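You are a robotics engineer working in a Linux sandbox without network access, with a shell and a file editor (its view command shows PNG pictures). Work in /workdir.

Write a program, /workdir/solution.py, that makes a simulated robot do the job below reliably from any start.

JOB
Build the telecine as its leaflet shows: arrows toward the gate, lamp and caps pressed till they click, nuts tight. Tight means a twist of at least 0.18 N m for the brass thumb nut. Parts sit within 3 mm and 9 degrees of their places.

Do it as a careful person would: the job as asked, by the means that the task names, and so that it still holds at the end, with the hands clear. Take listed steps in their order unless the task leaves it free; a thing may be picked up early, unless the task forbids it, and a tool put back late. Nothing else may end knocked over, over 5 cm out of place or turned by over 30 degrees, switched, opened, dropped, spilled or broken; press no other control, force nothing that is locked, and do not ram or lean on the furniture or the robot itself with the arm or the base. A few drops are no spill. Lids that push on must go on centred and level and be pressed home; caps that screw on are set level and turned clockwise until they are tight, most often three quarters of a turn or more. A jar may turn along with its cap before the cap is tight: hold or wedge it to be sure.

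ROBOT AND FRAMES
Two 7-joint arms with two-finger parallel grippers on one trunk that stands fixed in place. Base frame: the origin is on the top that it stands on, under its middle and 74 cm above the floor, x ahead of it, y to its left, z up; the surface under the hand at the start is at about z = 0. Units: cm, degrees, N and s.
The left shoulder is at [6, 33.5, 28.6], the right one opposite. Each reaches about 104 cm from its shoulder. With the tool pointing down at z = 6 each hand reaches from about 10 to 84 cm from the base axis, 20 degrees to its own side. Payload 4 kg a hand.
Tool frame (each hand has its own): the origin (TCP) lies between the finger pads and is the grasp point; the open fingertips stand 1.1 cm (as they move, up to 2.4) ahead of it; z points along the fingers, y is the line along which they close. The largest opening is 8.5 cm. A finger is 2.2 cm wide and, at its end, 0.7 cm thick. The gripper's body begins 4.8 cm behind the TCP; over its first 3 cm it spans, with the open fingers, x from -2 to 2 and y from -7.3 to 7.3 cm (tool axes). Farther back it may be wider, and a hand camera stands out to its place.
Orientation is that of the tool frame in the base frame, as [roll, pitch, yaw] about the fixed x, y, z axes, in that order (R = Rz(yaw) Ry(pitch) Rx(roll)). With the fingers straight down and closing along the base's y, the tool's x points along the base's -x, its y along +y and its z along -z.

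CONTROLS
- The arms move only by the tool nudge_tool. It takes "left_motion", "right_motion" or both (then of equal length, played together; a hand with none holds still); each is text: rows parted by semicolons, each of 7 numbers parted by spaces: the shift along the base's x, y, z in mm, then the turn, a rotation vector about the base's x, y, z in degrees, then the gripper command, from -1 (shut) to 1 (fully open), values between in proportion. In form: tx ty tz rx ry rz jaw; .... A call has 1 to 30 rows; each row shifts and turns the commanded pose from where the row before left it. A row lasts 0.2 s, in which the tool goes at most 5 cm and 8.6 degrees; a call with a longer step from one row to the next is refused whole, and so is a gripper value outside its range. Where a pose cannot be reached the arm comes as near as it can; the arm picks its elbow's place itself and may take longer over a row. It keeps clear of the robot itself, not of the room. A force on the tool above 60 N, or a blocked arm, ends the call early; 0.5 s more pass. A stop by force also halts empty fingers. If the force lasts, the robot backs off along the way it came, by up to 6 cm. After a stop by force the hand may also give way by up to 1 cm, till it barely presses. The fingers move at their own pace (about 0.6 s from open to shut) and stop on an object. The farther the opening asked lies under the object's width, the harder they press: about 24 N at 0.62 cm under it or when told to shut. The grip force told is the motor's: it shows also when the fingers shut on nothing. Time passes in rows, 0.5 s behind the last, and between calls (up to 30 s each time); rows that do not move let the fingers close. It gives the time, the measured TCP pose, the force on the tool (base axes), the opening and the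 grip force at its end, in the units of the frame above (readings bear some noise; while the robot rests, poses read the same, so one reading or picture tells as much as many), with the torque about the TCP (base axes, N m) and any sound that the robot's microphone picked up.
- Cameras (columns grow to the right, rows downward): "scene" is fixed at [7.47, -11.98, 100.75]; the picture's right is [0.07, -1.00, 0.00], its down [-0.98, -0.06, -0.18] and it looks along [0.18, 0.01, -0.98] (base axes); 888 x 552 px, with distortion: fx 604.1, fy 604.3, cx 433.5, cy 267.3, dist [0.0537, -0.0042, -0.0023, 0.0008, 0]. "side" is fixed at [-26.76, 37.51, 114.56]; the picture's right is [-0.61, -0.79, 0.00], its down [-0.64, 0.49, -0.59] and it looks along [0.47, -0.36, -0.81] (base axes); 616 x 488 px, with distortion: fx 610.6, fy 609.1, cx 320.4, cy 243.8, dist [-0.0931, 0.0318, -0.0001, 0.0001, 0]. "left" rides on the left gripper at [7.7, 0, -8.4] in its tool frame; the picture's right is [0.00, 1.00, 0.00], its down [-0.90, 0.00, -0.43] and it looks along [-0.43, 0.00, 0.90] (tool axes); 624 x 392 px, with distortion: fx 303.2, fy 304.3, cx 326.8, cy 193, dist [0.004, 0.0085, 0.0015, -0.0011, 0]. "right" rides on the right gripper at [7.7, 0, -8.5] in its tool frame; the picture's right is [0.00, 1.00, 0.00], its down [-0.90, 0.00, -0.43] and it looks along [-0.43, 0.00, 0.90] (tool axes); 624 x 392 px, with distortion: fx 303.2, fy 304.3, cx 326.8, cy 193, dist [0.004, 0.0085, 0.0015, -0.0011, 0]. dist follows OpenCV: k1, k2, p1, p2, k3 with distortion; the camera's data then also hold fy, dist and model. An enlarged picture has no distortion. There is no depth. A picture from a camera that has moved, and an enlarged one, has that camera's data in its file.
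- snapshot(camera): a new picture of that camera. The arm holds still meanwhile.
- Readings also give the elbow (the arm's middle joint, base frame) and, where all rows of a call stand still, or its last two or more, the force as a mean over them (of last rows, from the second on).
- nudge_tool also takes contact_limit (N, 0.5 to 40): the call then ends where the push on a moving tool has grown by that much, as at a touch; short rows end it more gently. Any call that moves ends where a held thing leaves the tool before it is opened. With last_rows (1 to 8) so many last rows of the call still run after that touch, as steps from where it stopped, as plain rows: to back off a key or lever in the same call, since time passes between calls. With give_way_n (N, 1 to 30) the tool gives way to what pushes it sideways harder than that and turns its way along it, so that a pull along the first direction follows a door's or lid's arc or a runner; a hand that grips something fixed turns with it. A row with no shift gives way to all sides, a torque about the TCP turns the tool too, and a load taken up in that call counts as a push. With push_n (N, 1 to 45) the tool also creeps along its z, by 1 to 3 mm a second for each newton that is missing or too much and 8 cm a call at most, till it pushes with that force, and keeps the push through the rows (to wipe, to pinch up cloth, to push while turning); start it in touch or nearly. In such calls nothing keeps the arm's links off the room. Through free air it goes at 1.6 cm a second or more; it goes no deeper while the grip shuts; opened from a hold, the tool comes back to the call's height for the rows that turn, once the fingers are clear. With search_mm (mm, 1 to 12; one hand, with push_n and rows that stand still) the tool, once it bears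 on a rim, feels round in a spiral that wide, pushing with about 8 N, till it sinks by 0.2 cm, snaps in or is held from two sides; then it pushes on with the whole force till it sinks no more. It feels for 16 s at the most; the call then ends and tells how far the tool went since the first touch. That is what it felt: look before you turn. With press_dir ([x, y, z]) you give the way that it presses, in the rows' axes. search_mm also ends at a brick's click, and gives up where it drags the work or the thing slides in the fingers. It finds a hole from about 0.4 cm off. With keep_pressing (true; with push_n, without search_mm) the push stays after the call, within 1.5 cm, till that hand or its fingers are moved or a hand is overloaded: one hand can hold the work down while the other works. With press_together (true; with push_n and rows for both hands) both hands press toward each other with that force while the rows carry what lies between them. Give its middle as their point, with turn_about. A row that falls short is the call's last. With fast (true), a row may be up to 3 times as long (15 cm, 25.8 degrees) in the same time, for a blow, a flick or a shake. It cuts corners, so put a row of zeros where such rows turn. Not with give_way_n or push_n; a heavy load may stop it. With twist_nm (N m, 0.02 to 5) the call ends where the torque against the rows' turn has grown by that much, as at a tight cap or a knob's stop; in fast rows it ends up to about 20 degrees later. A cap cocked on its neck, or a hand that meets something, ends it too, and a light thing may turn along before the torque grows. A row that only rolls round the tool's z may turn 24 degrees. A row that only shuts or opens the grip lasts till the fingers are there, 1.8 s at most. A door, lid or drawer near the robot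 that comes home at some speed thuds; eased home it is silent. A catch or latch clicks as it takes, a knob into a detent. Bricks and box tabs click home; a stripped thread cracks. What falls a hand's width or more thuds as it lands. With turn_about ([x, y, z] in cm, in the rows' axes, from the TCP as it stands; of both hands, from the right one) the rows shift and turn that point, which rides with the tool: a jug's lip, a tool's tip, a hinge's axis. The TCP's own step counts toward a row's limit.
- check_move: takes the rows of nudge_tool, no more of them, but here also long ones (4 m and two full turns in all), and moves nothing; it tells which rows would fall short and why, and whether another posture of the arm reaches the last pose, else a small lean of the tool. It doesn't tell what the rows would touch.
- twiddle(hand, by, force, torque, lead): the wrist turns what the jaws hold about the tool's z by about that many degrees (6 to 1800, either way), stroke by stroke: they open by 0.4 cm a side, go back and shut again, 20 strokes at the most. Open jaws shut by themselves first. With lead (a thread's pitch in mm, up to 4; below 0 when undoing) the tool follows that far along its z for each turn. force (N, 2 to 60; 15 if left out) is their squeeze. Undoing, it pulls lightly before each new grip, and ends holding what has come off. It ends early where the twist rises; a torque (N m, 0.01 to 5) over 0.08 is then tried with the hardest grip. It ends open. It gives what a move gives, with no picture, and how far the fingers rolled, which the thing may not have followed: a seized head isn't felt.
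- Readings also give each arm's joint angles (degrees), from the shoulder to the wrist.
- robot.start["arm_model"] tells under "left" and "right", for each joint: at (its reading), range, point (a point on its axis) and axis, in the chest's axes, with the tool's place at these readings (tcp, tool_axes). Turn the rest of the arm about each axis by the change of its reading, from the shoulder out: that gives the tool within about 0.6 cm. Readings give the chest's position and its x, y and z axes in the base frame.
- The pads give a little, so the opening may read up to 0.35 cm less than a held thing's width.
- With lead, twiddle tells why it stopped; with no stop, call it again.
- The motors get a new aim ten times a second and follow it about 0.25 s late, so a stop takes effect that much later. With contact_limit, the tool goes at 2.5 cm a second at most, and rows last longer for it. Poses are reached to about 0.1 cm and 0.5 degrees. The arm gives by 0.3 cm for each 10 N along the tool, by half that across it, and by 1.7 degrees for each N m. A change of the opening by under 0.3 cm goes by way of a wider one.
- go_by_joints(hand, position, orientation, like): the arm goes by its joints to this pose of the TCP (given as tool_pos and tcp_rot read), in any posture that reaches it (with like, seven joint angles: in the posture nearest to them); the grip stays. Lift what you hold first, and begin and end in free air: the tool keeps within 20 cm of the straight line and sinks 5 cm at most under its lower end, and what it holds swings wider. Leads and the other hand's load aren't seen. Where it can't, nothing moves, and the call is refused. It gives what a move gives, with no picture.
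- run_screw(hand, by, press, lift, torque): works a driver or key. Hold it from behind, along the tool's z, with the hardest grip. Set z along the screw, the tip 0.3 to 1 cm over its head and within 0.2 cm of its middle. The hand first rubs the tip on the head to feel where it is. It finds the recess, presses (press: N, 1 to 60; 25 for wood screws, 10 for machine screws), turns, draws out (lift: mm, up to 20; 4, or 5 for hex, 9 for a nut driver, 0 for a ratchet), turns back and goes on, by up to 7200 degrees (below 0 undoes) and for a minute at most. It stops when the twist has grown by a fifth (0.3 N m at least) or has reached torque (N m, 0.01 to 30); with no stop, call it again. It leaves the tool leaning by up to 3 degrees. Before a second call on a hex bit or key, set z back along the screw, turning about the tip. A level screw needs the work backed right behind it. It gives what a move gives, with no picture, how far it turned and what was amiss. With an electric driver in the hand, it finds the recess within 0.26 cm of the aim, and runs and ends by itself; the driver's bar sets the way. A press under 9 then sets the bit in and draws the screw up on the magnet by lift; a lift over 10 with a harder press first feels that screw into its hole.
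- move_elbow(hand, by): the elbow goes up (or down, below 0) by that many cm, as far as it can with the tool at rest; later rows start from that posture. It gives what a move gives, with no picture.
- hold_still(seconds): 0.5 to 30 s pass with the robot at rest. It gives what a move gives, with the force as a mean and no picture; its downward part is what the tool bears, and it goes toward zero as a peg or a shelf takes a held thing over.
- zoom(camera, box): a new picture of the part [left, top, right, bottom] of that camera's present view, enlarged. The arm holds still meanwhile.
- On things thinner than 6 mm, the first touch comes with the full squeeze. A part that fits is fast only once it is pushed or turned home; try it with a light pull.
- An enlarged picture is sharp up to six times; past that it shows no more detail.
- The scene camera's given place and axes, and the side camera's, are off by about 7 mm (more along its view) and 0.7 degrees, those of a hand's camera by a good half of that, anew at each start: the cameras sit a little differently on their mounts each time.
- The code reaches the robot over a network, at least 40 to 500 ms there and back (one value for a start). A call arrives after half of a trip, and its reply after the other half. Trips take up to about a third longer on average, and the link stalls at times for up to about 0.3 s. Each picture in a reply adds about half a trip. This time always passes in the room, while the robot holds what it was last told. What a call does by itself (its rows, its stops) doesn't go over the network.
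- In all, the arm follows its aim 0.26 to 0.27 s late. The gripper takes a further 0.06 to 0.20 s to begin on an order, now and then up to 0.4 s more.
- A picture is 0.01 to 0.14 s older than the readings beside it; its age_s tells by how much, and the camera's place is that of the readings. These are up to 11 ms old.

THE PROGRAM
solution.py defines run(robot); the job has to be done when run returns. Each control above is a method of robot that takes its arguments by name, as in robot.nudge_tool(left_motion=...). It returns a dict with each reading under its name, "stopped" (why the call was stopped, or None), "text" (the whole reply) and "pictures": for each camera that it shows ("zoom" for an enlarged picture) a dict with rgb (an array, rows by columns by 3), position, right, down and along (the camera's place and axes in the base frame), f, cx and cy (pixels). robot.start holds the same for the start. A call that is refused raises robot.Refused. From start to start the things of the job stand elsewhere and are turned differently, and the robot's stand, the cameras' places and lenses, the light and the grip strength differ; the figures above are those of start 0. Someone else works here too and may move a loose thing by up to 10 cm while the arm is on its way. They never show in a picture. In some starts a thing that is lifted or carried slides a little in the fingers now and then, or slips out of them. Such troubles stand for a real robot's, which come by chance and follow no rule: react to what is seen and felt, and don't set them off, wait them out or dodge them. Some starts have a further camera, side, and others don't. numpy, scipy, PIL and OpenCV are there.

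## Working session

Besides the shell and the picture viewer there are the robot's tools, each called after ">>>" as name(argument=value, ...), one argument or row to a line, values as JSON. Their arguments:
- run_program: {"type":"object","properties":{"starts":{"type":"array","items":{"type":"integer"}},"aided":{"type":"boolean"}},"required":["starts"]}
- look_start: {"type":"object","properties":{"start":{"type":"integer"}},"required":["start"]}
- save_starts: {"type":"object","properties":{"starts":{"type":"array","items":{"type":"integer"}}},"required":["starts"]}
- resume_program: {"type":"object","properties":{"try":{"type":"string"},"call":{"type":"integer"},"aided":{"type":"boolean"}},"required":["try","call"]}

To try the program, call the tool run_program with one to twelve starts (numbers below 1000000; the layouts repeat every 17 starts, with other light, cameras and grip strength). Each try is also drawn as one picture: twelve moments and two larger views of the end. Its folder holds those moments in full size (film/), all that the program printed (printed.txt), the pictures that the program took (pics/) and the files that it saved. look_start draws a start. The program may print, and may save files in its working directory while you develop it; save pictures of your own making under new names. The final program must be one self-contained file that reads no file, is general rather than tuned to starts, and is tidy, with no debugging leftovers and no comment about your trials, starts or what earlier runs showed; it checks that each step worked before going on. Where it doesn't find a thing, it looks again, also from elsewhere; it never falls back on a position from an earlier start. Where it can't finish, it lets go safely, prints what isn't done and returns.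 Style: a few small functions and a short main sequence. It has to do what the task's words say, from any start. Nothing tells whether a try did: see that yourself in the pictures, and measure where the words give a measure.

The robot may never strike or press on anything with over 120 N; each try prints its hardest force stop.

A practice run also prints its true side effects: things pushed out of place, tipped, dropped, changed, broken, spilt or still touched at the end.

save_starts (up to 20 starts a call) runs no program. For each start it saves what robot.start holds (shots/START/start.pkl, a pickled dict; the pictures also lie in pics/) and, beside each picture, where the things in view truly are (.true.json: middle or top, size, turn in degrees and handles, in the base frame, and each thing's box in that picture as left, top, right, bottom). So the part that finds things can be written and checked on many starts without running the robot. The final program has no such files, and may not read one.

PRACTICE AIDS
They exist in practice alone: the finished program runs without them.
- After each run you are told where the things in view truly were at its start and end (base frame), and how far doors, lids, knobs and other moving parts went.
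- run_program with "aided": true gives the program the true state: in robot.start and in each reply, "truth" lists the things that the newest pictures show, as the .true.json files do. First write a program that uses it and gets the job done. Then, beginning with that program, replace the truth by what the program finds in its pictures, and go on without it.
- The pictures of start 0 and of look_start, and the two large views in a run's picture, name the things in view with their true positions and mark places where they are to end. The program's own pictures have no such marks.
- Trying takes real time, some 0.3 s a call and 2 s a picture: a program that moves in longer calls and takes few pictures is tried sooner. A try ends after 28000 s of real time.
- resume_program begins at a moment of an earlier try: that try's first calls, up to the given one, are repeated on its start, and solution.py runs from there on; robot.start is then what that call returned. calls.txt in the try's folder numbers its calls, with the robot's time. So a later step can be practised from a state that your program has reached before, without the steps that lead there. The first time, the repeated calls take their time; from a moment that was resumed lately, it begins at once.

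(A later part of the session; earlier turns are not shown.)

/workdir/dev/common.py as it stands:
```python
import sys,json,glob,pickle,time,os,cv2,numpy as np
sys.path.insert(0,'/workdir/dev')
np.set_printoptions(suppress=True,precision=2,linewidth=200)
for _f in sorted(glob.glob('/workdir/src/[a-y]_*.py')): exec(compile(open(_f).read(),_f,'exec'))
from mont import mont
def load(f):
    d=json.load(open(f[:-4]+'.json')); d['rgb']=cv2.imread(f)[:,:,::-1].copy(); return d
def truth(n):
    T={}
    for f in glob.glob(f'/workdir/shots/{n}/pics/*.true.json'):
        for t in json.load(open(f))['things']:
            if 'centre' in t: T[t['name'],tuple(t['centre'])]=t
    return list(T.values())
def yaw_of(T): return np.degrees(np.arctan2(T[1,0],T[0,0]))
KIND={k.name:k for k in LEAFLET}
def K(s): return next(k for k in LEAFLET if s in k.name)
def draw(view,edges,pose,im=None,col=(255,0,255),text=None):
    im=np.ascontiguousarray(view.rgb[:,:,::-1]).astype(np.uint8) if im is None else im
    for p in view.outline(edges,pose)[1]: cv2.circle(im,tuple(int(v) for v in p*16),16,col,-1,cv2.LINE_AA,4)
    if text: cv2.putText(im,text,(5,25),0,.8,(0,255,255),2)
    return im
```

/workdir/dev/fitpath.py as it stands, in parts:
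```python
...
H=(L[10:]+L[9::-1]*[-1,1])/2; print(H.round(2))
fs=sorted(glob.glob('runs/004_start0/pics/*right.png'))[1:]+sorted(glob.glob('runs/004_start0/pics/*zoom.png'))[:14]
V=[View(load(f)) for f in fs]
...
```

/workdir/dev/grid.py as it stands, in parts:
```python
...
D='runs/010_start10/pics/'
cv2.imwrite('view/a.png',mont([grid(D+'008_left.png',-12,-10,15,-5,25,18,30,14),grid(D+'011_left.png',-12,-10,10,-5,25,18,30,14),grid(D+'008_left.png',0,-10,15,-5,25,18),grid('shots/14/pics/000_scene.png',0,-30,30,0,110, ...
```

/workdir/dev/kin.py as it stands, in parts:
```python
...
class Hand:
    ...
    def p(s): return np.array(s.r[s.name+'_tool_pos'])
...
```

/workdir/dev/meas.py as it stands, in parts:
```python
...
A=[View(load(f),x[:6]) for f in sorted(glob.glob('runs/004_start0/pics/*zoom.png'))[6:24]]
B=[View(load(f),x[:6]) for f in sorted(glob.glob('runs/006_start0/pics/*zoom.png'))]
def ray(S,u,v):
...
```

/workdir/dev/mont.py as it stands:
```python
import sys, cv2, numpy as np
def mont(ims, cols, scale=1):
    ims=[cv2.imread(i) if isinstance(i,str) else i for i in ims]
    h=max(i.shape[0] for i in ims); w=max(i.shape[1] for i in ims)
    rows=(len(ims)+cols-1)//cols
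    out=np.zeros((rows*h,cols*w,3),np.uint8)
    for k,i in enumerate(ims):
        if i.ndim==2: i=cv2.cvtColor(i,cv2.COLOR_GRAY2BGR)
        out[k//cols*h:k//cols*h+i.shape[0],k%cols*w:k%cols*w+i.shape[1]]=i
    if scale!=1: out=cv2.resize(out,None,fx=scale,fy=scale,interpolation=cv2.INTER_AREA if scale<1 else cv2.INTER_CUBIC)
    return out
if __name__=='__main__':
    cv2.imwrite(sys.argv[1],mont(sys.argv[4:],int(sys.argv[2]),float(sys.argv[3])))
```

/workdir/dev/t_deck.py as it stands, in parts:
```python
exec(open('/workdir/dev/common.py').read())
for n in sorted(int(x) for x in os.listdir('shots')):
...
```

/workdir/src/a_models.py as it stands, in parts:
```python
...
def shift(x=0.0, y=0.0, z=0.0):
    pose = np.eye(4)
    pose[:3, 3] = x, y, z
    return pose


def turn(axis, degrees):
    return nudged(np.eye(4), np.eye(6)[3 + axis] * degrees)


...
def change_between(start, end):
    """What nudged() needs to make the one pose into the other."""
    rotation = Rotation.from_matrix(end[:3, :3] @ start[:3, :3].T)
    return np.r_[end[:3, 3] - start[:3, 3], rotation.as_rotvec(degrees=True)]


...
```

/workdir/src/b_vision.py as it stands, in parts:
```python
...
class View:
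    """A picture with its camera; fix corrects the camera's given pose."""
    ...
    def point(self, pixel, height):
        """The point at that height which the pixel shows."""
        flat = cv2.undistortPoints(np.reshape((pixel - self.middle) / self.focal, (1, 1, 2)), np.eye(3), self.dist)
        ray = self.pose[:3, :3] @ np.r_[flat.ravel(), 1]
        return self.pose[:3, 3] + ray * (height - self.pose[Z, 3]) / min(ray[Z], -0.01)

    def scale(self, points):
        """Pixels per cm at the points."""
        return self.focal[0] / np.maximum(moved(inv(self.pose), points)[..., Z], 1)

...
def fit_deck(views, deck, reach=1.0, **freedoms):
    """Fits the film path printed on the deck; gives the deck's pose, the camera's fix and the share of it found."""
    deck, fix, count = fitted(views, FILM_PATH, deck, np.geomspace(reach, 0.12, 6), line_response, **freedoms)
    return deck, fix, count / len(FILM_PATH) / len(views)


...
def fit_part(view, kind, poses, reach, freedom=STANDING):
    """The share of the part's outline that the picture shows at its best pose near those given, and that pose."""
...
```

```bash
cd /workdir && cat > dev/t_part.py <<'EOF'
exec(open('/workdir/dev/common.py').read())
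V=[View(load(f),np.eye(4)) for f in sorted(glob.glob('runs/004_start0/pics/*right.png'))[1:]]
t0=time.time()
for sel in (range(9),(0,1,2),(0,3,5),(4,6,8),(1,2,7)):
    deck,fix,s=fit_deck([V[i] for i in sel],shift(31.9,-13.5)@turn(Z,-90),camera_freedom=(.5,)*6)
    print(sel,change_between(shift(31.5,-13)@turn(Z,-90),deck).round(3),change_between(np.eye(4),fix),round(s,2),round(time.time()-t0,1))
    if len(sel)==9: FIX=fix
for v in V: print(v.pose[:3,3],round(yaw_of(v.pose)))
T=[t for t in truth(0) if t['name'] in KIND]
ims=[]
for f in sorted(glob.glob('runs/004_start0/pics/*zoom.png'))[14:]+sorted(glob.glob('runs/006_start0/pics/*zoom.png')):
    v=View(load(f),FIX); p=v.point(v.size/2,1.5)
    t=min(T,key=lambda t:norm(p-t['centre']))
    if norm(p-t['centre'])>2: continue
    k=KIND[t['name']]; t0=time.time()
    s,P=fit_part(v,k,[shift(p[0]+.7,p[1]-.5,k.size[2]/2)@turn(Z,a) for a in np.arange(0,k.symmetry,7.5)],1.6)
    print(f[-12:],k.name,round(s,2),P[:3,3],round(yaw_of(P),1),t['centre'],t['yaw'],round(time.time()-t0,2),round(v.scale(p)),(v.pose[:3,3]-P[:3,3]))
    ims.append(draw(v,k.edges,P,text='%.2f'%s)[:,90:540])
cv2.imwrite('view/a.png',mont(ims,4))
EOF
python3 dev/t_part.py
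```

```text
range(0, 9) [-0.01 -0.03  0.    0.    0.   -0.3 ] [-0.37  0.24 -0.61  0.07 -0.17  0.7 ] 0.92 0.8
(0, 1, 2) [-0.02 -0.05  0.    0.    0.    0.37] [-0.38  0.26 -0.59  0.08  0.    0.05] 0.9 1.0
(0, 3, 5) [-0.01 -0.03  0.    0.    0.   -0.12] [-0.39  0.2  -0.62 -0.02 -0.1   0.54] 0.96 1.3
(4, 6, 8) [ 0.01 -0.02  0.    0.    0.    0.03] [-0.34  0.24 -0.61  0.09 -0.19  0.36] 0.9 1.5
(1, 2, 7) [-0.02 -0.04  0.    0.    0.    0.39] [-0.4   0.27 -0.59  0.11  0.04  0.05] 0.9 1.8
[ 39.3  -13.02  28.68] -90
[35.36 -6.26 28.84] -30
[27.66 -6.26 28.9 ] 30
[ 23.69 -12.96  28.69] 90
[ 31.63 -12.09  27.92] 0
[ 28.44 -12.88  27.8 ] -90
[ 35.41 -19.95  28.76] -150
[ 45.35 -12.91  30.62] -90
[ 27.18 -13.02  35.74] -90
066_zoom.png blue lamp block 0.7 [ 38.24 -40.8    1.6 ] -118.1 [38.2, -40.8, 1.6] 63.0 0.34 62 [12.66 -5.96 16.3 ]
069_zoom.png blue lamp block 0.88 [ 38.25 -40.82   1.6 ] -117.4 [38.2, -40.8, 1.6] 63.0 0.27 62 [ 0.19  0.25 18.83]
073_zoom.png orange cleaning roller 0.88 [ 45.57 -26.54   1.2 ] 6.8 [45.6, -26.5, 1.2] -94.0 0.15 64 [  0.39 -13.92  16.54]
076_zoom.png orange cleaning roller 0.97 [ 45.55 -26.49   1.2 ] 7.5 [45.6, -26.5, 1.2] -94.0 0.14 64 [ 0.4   0.07 18.74]
078_zoom.png green lens block 0.82 [ 49.02 -19.16   1.6 ] 52.0 [49.0, -19.1, 1.6] 53.0 0.29 63 [ -8.17 -11.3   16.52]
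080_zoom.png green lens block 0.91 [ 49.02 -19.11   1.6 ] 53.1 [49.0, -19.1, 1.6] 53.0 0.31 63 [ 0.25 -0.17 18.47]
090_zoom.png black roller cap 0.36 [ 22.12 -14.94   0.8 ] -0.5 [20.3, -14.8, 0.8] 121.0 0.14 99 [ 3.04  7.64 19.73]
006_zoom.png black roller cap 0.76 [ 20.2  -14.76   0.8 ] 1.4 [20.3, -14.8, 0.8] 121.0 0.12 66 [-0.28 13.88 16.53]
010_zoom.png white guide roller 0.85 [17.2  -1.46  1.2 ] -0.5 [17.2, -1.4, 1.2] 52.0 0.1 64 [-0.44 13.96 16.5 ]
013_zoom.png white guide roller 0.88 [17.2  -1.49  1.2 ] -0.0 [17.2, -1.4, 1.2] 52.0 0.09 64 [-0.4   0.1  20.61]
015_zoom.png steel sprocket 0.87 [24.87  8.45  1.2 ] 9.4 [24.9, 8.4, 1.2] -80.0 0.26 64 [-2.76 13.63 16.44]
018_zoom.png steel sprocket 0.75 [24.89  8.41  1.2 ] 9.8 [24.9, 8.4, 1.2] -80.0 0.24 63 [-0.33 -0.05 20.65]
020_zoom.png red film gate 0.58 [30.96  8.86  2.  ] 68.1 [31.0, 8.7, 2.0] 158.0 0.31 61 [ 4.85 12.85 16.54]
023_zoom.png red film gate 0.78 [30.99  8.7   2.  ] 68.3 [31.0, 8.7, 2.0] 158.0 0.28 62 [-0.26  0.18 20.64]
025_zoom.png brass thumb nut 0.9 [40.7  5.9  0.7] 7.3 [40.7, 5.9, 0.7] -91.0 0.11 65 [-0.34 13.95 16.41]
028_zoom.png brass thumb nut 0.77 [40.75  5.87  0.7 ] 7.5 [40.7, 5.9, 0.7] -91.0 0.14 66 [-0.34  0.06 20.6 ]
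031_zoom.png red film gate 0.62 [30.96  8.73  2.  ] 68.2 [31.0, 8.7, 2.0] 158.0 0.26 62 [ -4.21 -11.66  21.28]
```

View /workdir/view/a.png

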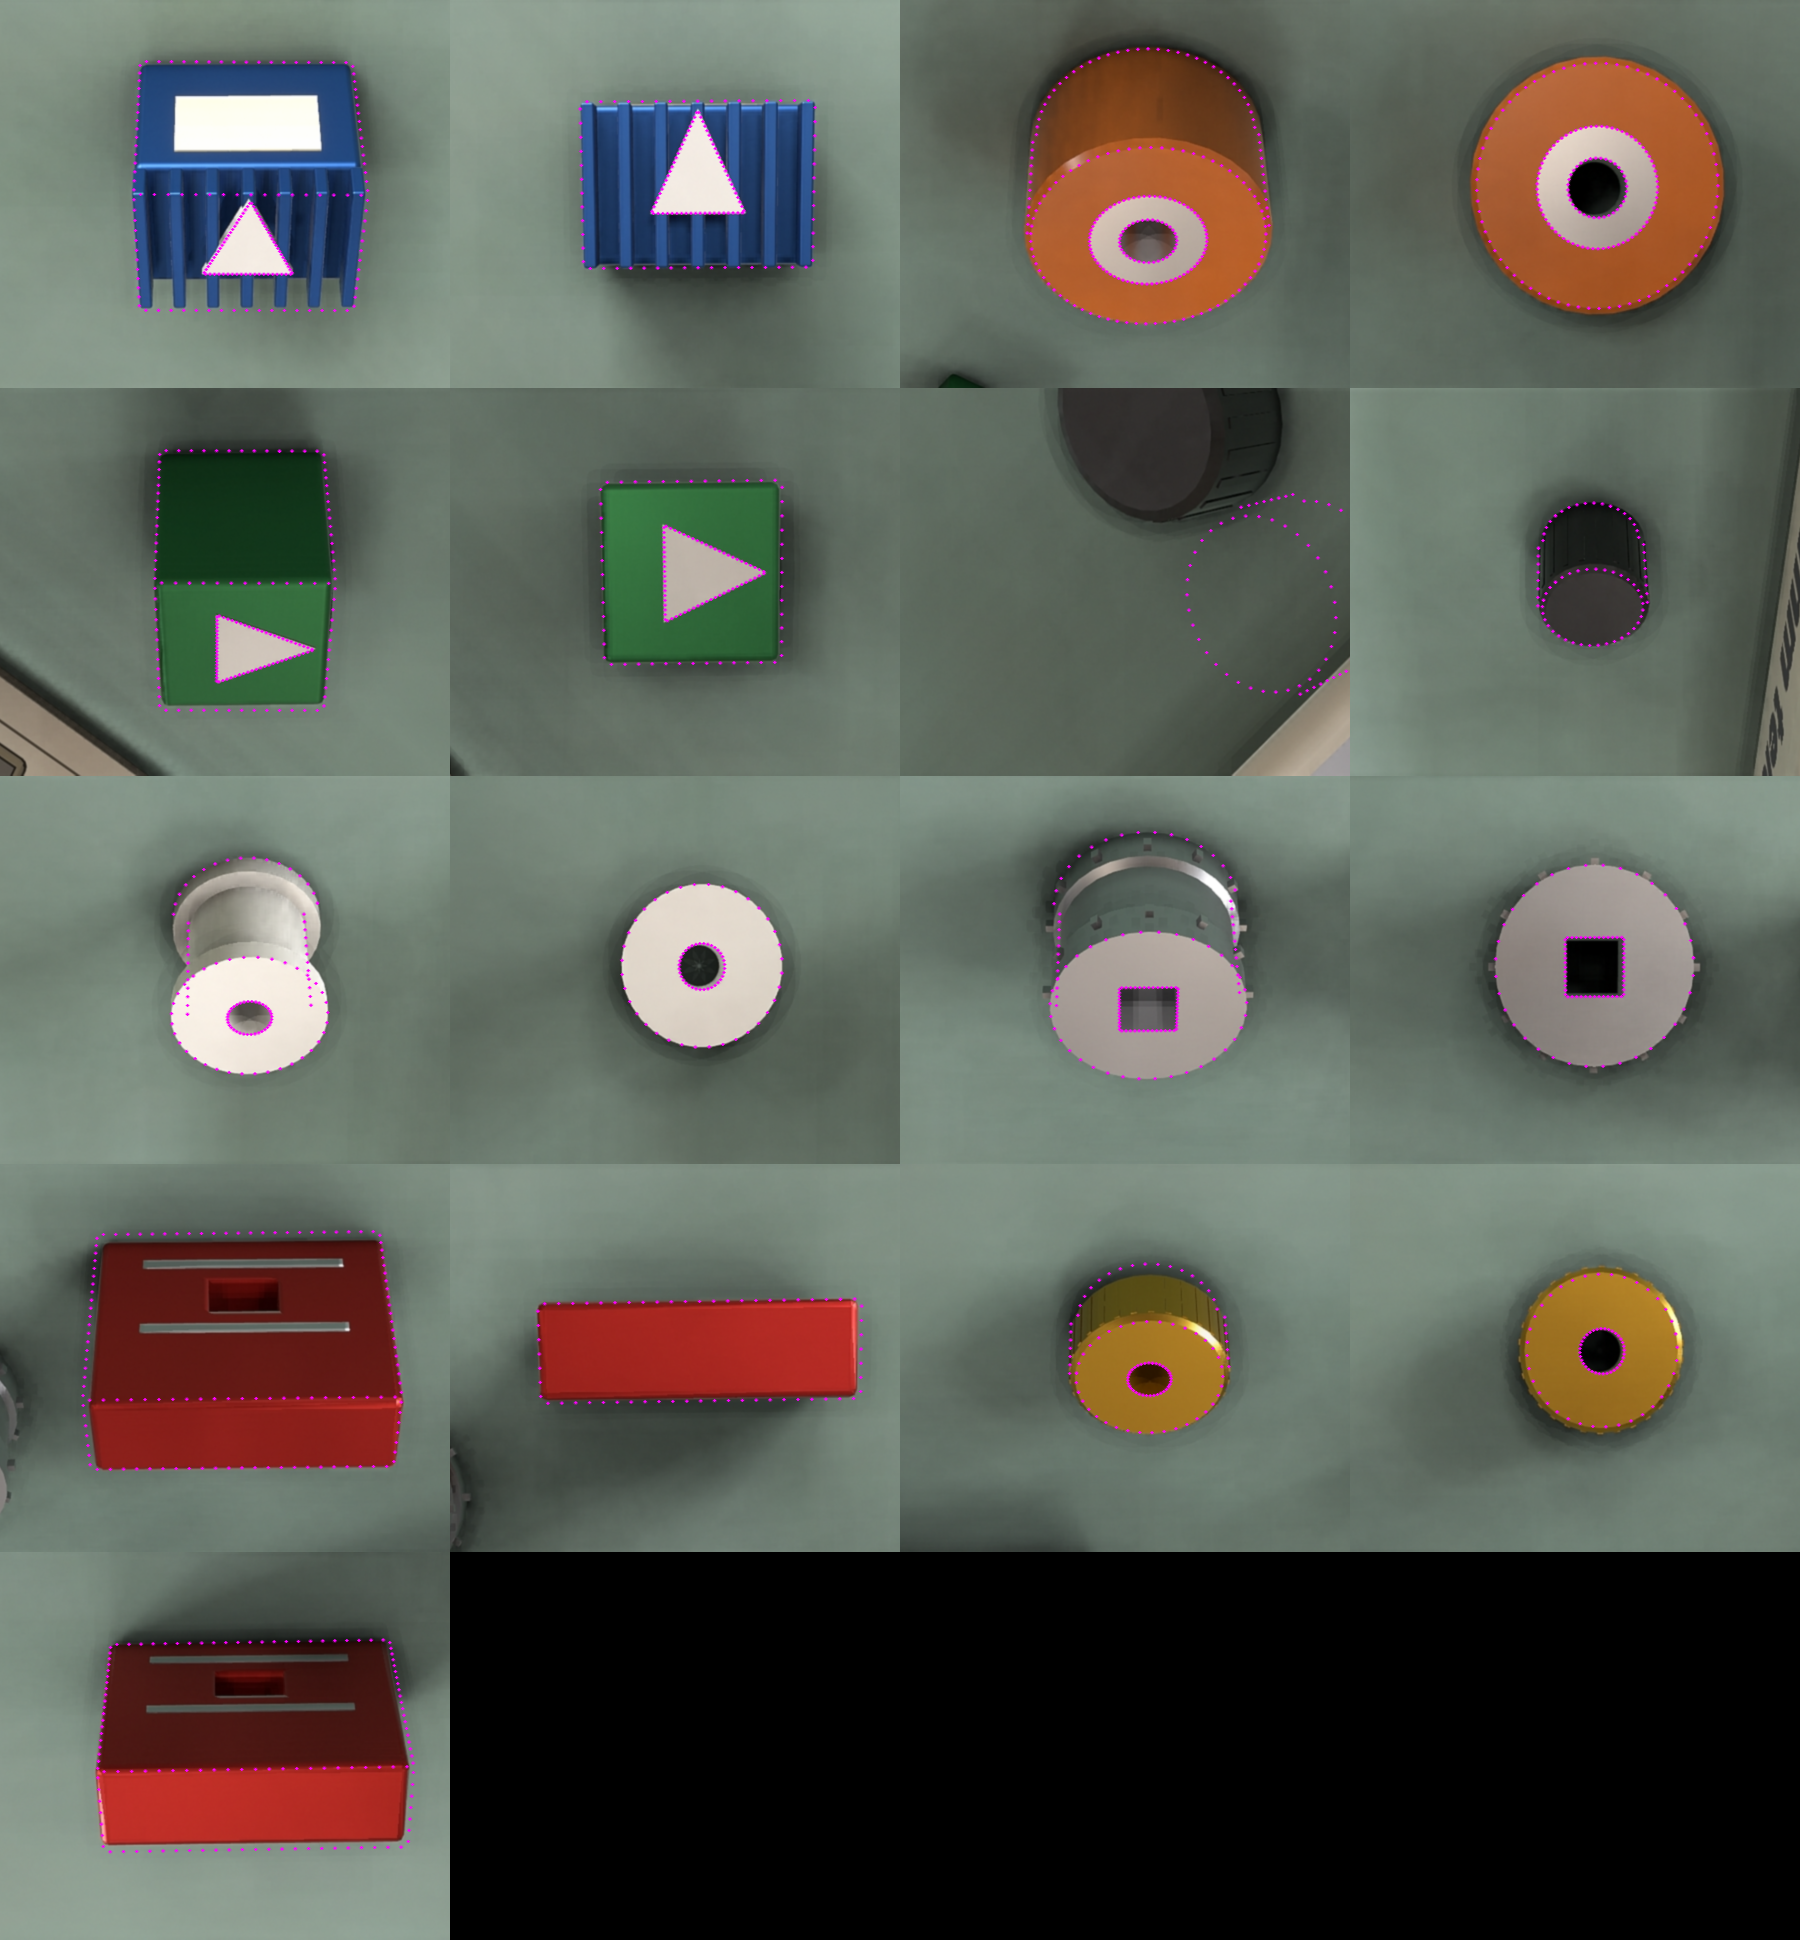

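```bash
cd /workdir && python3 - <<'EOF'
import pickle,numpy as np,glob
np.set_printoptions(suppress=True,precision=2,linewidth=200)
P=[]
for n in range(0,27):
    s=pickle.load(open(f'shots/{n}/start.pkl','rb'))
    if n<2: print(s.keys(), np.array(s['arm_model']['left']['point'])[:2], np.array(s['arm_model']['right']['point'])[:2], s['chest position'])
    P.append(s['left_tool_pos']+s['right_tool_pos']+s['left_joint angles'][2:7:4]+s['right_joint angles'][2:7:4]+s['arm_model']['left']['point'][0])
print(np.min(P,0),np.max(P,0))
EOF
grep -n -i "twiddle" runs/007_start0/calls.txt | head; grep -i -E "twid|roll|twist" runs/00[789]_start0/printed.txt | cut -c1-420 | head -12; grep -i -E "heard|sank" runs/00[789]_start0/printed.txt | cut -c1-330 | head -6
```

```text
dict_keys(['stopped', 'text', 't', 'left_tool_pos', 'left_tcp_rot', 'left_ft_force', 'left_moment', 'left_grip_width', 'left_grasp_force', 'left_joint angles', 'left_elbow', 'right_tool_pos', 'right_tcp_rot', 'right_ft_force', 'right_moment', 'right_grip_width', 'right_grasp_force', 'right_joint angles', 'right_elbow', 'chest position', 'chest axes', 'pictures', 'arm_model']) [[  6.    33.   -12.83]
 [  5.98  33.54   0.  ]] [[  6.   -33.   -12.83]
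 [  5.86 -33.52   0.  ]] [0.01, 0.01, 28.58]
dict_keys(['stopped', 'text', 't', 'left_tool_pos', 'left_tcp_rot', 'left_ft_force', 'left_moment', 'left_grip_width', 'left_grasp_force', 'left_joint angles', 'left_elbow', 'right_tool_pos', 'right_tcp_rot', 'right_ft_force', 'right_moment', 'right_grip_width', 'right_grasp_force', 'right_joint angles', 'right_elbow', 'chest position', 'chest axes', 'pictures', 'arm_model']) [[  6.    33.   -12.83]
 [  6.13  33.52   0.  ]] [[  6.   -33.   -12.83]
 [  5.84 -33.51   0.  ]] [-0.01, -0.01, 28.59]
[  36.48   -5.22   25.85   16.64  -66.25   27.27  -91.2   118.9   -86.7  -144.5     6.     33.    -12.83] [ 54.28  37.87  36.45  50.2   -0.6   36.32  74.   158.7   83.5  148.6    6.    33.   -12.83]
26:26 131.3 s twiddle
28:28 203.5 s twiddle
30:30 243.2 s twiddle
runs/007_start0/printed.txt:twiddle    t 131.3 [29.7, -19.25, 9.66] [-179.4, 0.2, 134.6] F [0.4, -0.1, -0.1] [-0.03, 0.01, -0.03] w 3.9 0.1 ['fingers rolled: 990.0', 'strokes: 6']
runs/007_start0/printed.txt:twiddle    t 203.5 [29.71, -19.28, 9.36] [-179.3, -0.4, 144.7] F [0.1, 0.4, 0.4] [-0.03, 0.02, 0.01] w 3.9 0.2 ['fingers rolled: 890.0', 'strokes: 6']
runs/007_start0/printed.txt:twiddle    t 243.2 [29.73, -19.31, 9.34] [179.6, -1.0, -111.1] F [-0.6, -0.4, -0.2] [0.0, -0.02, -0.01] w 3.9 0.0 ['fingers rolled: 295.0', 'strokes: 4', 'stopped: the twist at the wrist rose to the torque asked for']
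runs/009_start0/printed.txt:twist 0.1  t 451.7 [29.77, -19.28, 9.64] [-179.9, 0.2, 29.9] F [0.8, -0.5, -0.1] [0.0, 0.02, -0.06] w 2.58 23.5 ['stopped in row 2 (right hand): the torque grew by the amount asked; the commanded pose is now the measured one']
runs/009_start0/printed.txt:twist 0.2  t 452.8 [29.77, -19.28, 9.64] [-179.9, 0.2, 29.3] F [0.0, -0.1, 0.2] [0.03, 0.05, -0.12] w 2.6 24.1 ['stopped in row 3 (right hand): the torque grew by the amount asked; the commanded pose is now the measured one']
runs/009_start0/printed.txt:twist 0.1  t 453.9 [29.77, -19.28, 9.64] [180.0, 0.2, 29.2] F [0.8, -0.7, -0.7] [-0.03, -0.02, -0.07] w 2.6 23.9 ['stopped in row 2 (right hand): the torque grew by the amount asked; the commanded pose is now the measured one']
runs/009_start0/printed.txt:twist 0.1  t 454.9 [29.77, -19.28, 9.64] [180.0, 0.2, 28.7] F [0.5, 0.3, 0.5] [0.04, 0.02, -0.08] w 2.6 23.9 ['stopped in row 2 (right hand): the torque grew by the amount asked; the commanded pose is now the measured one']
runs/009_start0/printed.txt:twist 0.1  t 456.0 [29.77, -19.28, 9.64] [180.0, 0.2, 28.7] F [0.8, 1.6, 0.5] [-0.03, -0.01, 0.02] w 2.6 23.7 ['stopped in row 2 (right hand): the torque grew by the amount asked; the commanded pose is now the measured one']
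runs/009_start0/printed.txt:twiddle 0.3 t 466.8 [29.75, -19.34, 9.62] [179.8, 0.0, -61.5] F [0.5, 0.6, 0.8] [-0.01, 0.02, 0.02] w 3.87 0.1 ['fingers rolled: 90.0', 'strokes: 2']
runs/009_start0/printed.txt:twiddle 0.4 t 475.3 [29.65, -19.34, 9.65] [179.7, -0.3, -151.2] F [0.2, 0.5, 0.8] [-0.02, 0.03, -0.03] w 3.87 0.1 ['fingers rolled: 90.0', 'strokes: 2']
runs/009_start0/printed.txt:twiddle 0.6 t 490.3 [29.75, -19.29, 9.76] [-179.8, -0.3, 179.0] F [-0.2, -0.6, -0.6] [-0.01, 0.03, -0.02] w 3.87 0.0 ['fingers rolled: 90.0', 'strokes: 2']
runs/007_start0/printed.txt:search     t 38.9 [29.73, -19.3, 7.07] [-179.8, 0.0, 0.7] F [0.5, 1.7, -0.8] [0.02, -0.04, 0.01] w 3.1 24.7 ['the right tool went since the first touch: [0.0, -0.02, -0.01]', 'stopped in row 5 (right hand): it sank and bears again, or is held from two sides; the commanded pose is now the measured one'
runs/007_start0/printed.txt:search     t 63.5 [29.62, -19.37, 9.87] [179.6, -0.2, 44.6] F [0.8, -1.3, 0.3] [-0.01, 0.01, 0.02] w 2.61 23.6 ['the right tool went since the first touch: [0.0, 0.02, -0.13]', 'stopped in row 5 (right hand): it sank and bears again, or is held from two sides; the commanded pose is now the measured on
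runs/007_start0/printed.txt:search     t 278.1 [31.58, -13.13, 8.41] [-179.5, -0.2, 90.3] F [-0.4, 0.3, 1.3] [-0.03, 0.03, -0.01] w 1.41 23.3 ['the right tool went since the first touch: [0.05, -0.07, 0.01]', 'stopped in row 5 (right hand): it sank and bears again, or is held from two sides; the commanded pose is now the measure
runs/007_start0/printed.txt:search     t 311.5 [26.99, -12.96, 8.07] [-180.0, -1.1, 0.1] F [1.0, -1.2, 0.6] [-0.04, -0.01, -0.01] w 2.59 23.5 ['the right tool went since the first touch: [-0.15, 0.08, 0.02]', 'stopped in row 5 (right hand): it sank and bears again, or is held from two sides; the commanded pose is now the measure
runs/007_start0/printed.txt:push       t 336.9 [35.92, -12.99, 7.72] [-179.8, 0.0, 179.7] F [-0.8, -0.4, 5.2] [-0.02, 0.01, -0.02] w 3.39 23.2 ['heard: snap']
runs/007_start0/printed.txt:search     t 352.2 [35.91, -13.02, 7.4] [180.0, 0.1, 179.6] F [-0.6, 0.0, 3.1] [0.0, 0.07, -0.01] w 3.39 23.6 ['the right tool went since the first touch: [0.02, -0.01, -0.34]', 'heard: pop', 'stopped in row 5 (right hand): it sank and bears again, or is held from two sides; the commanded pose is now 
```

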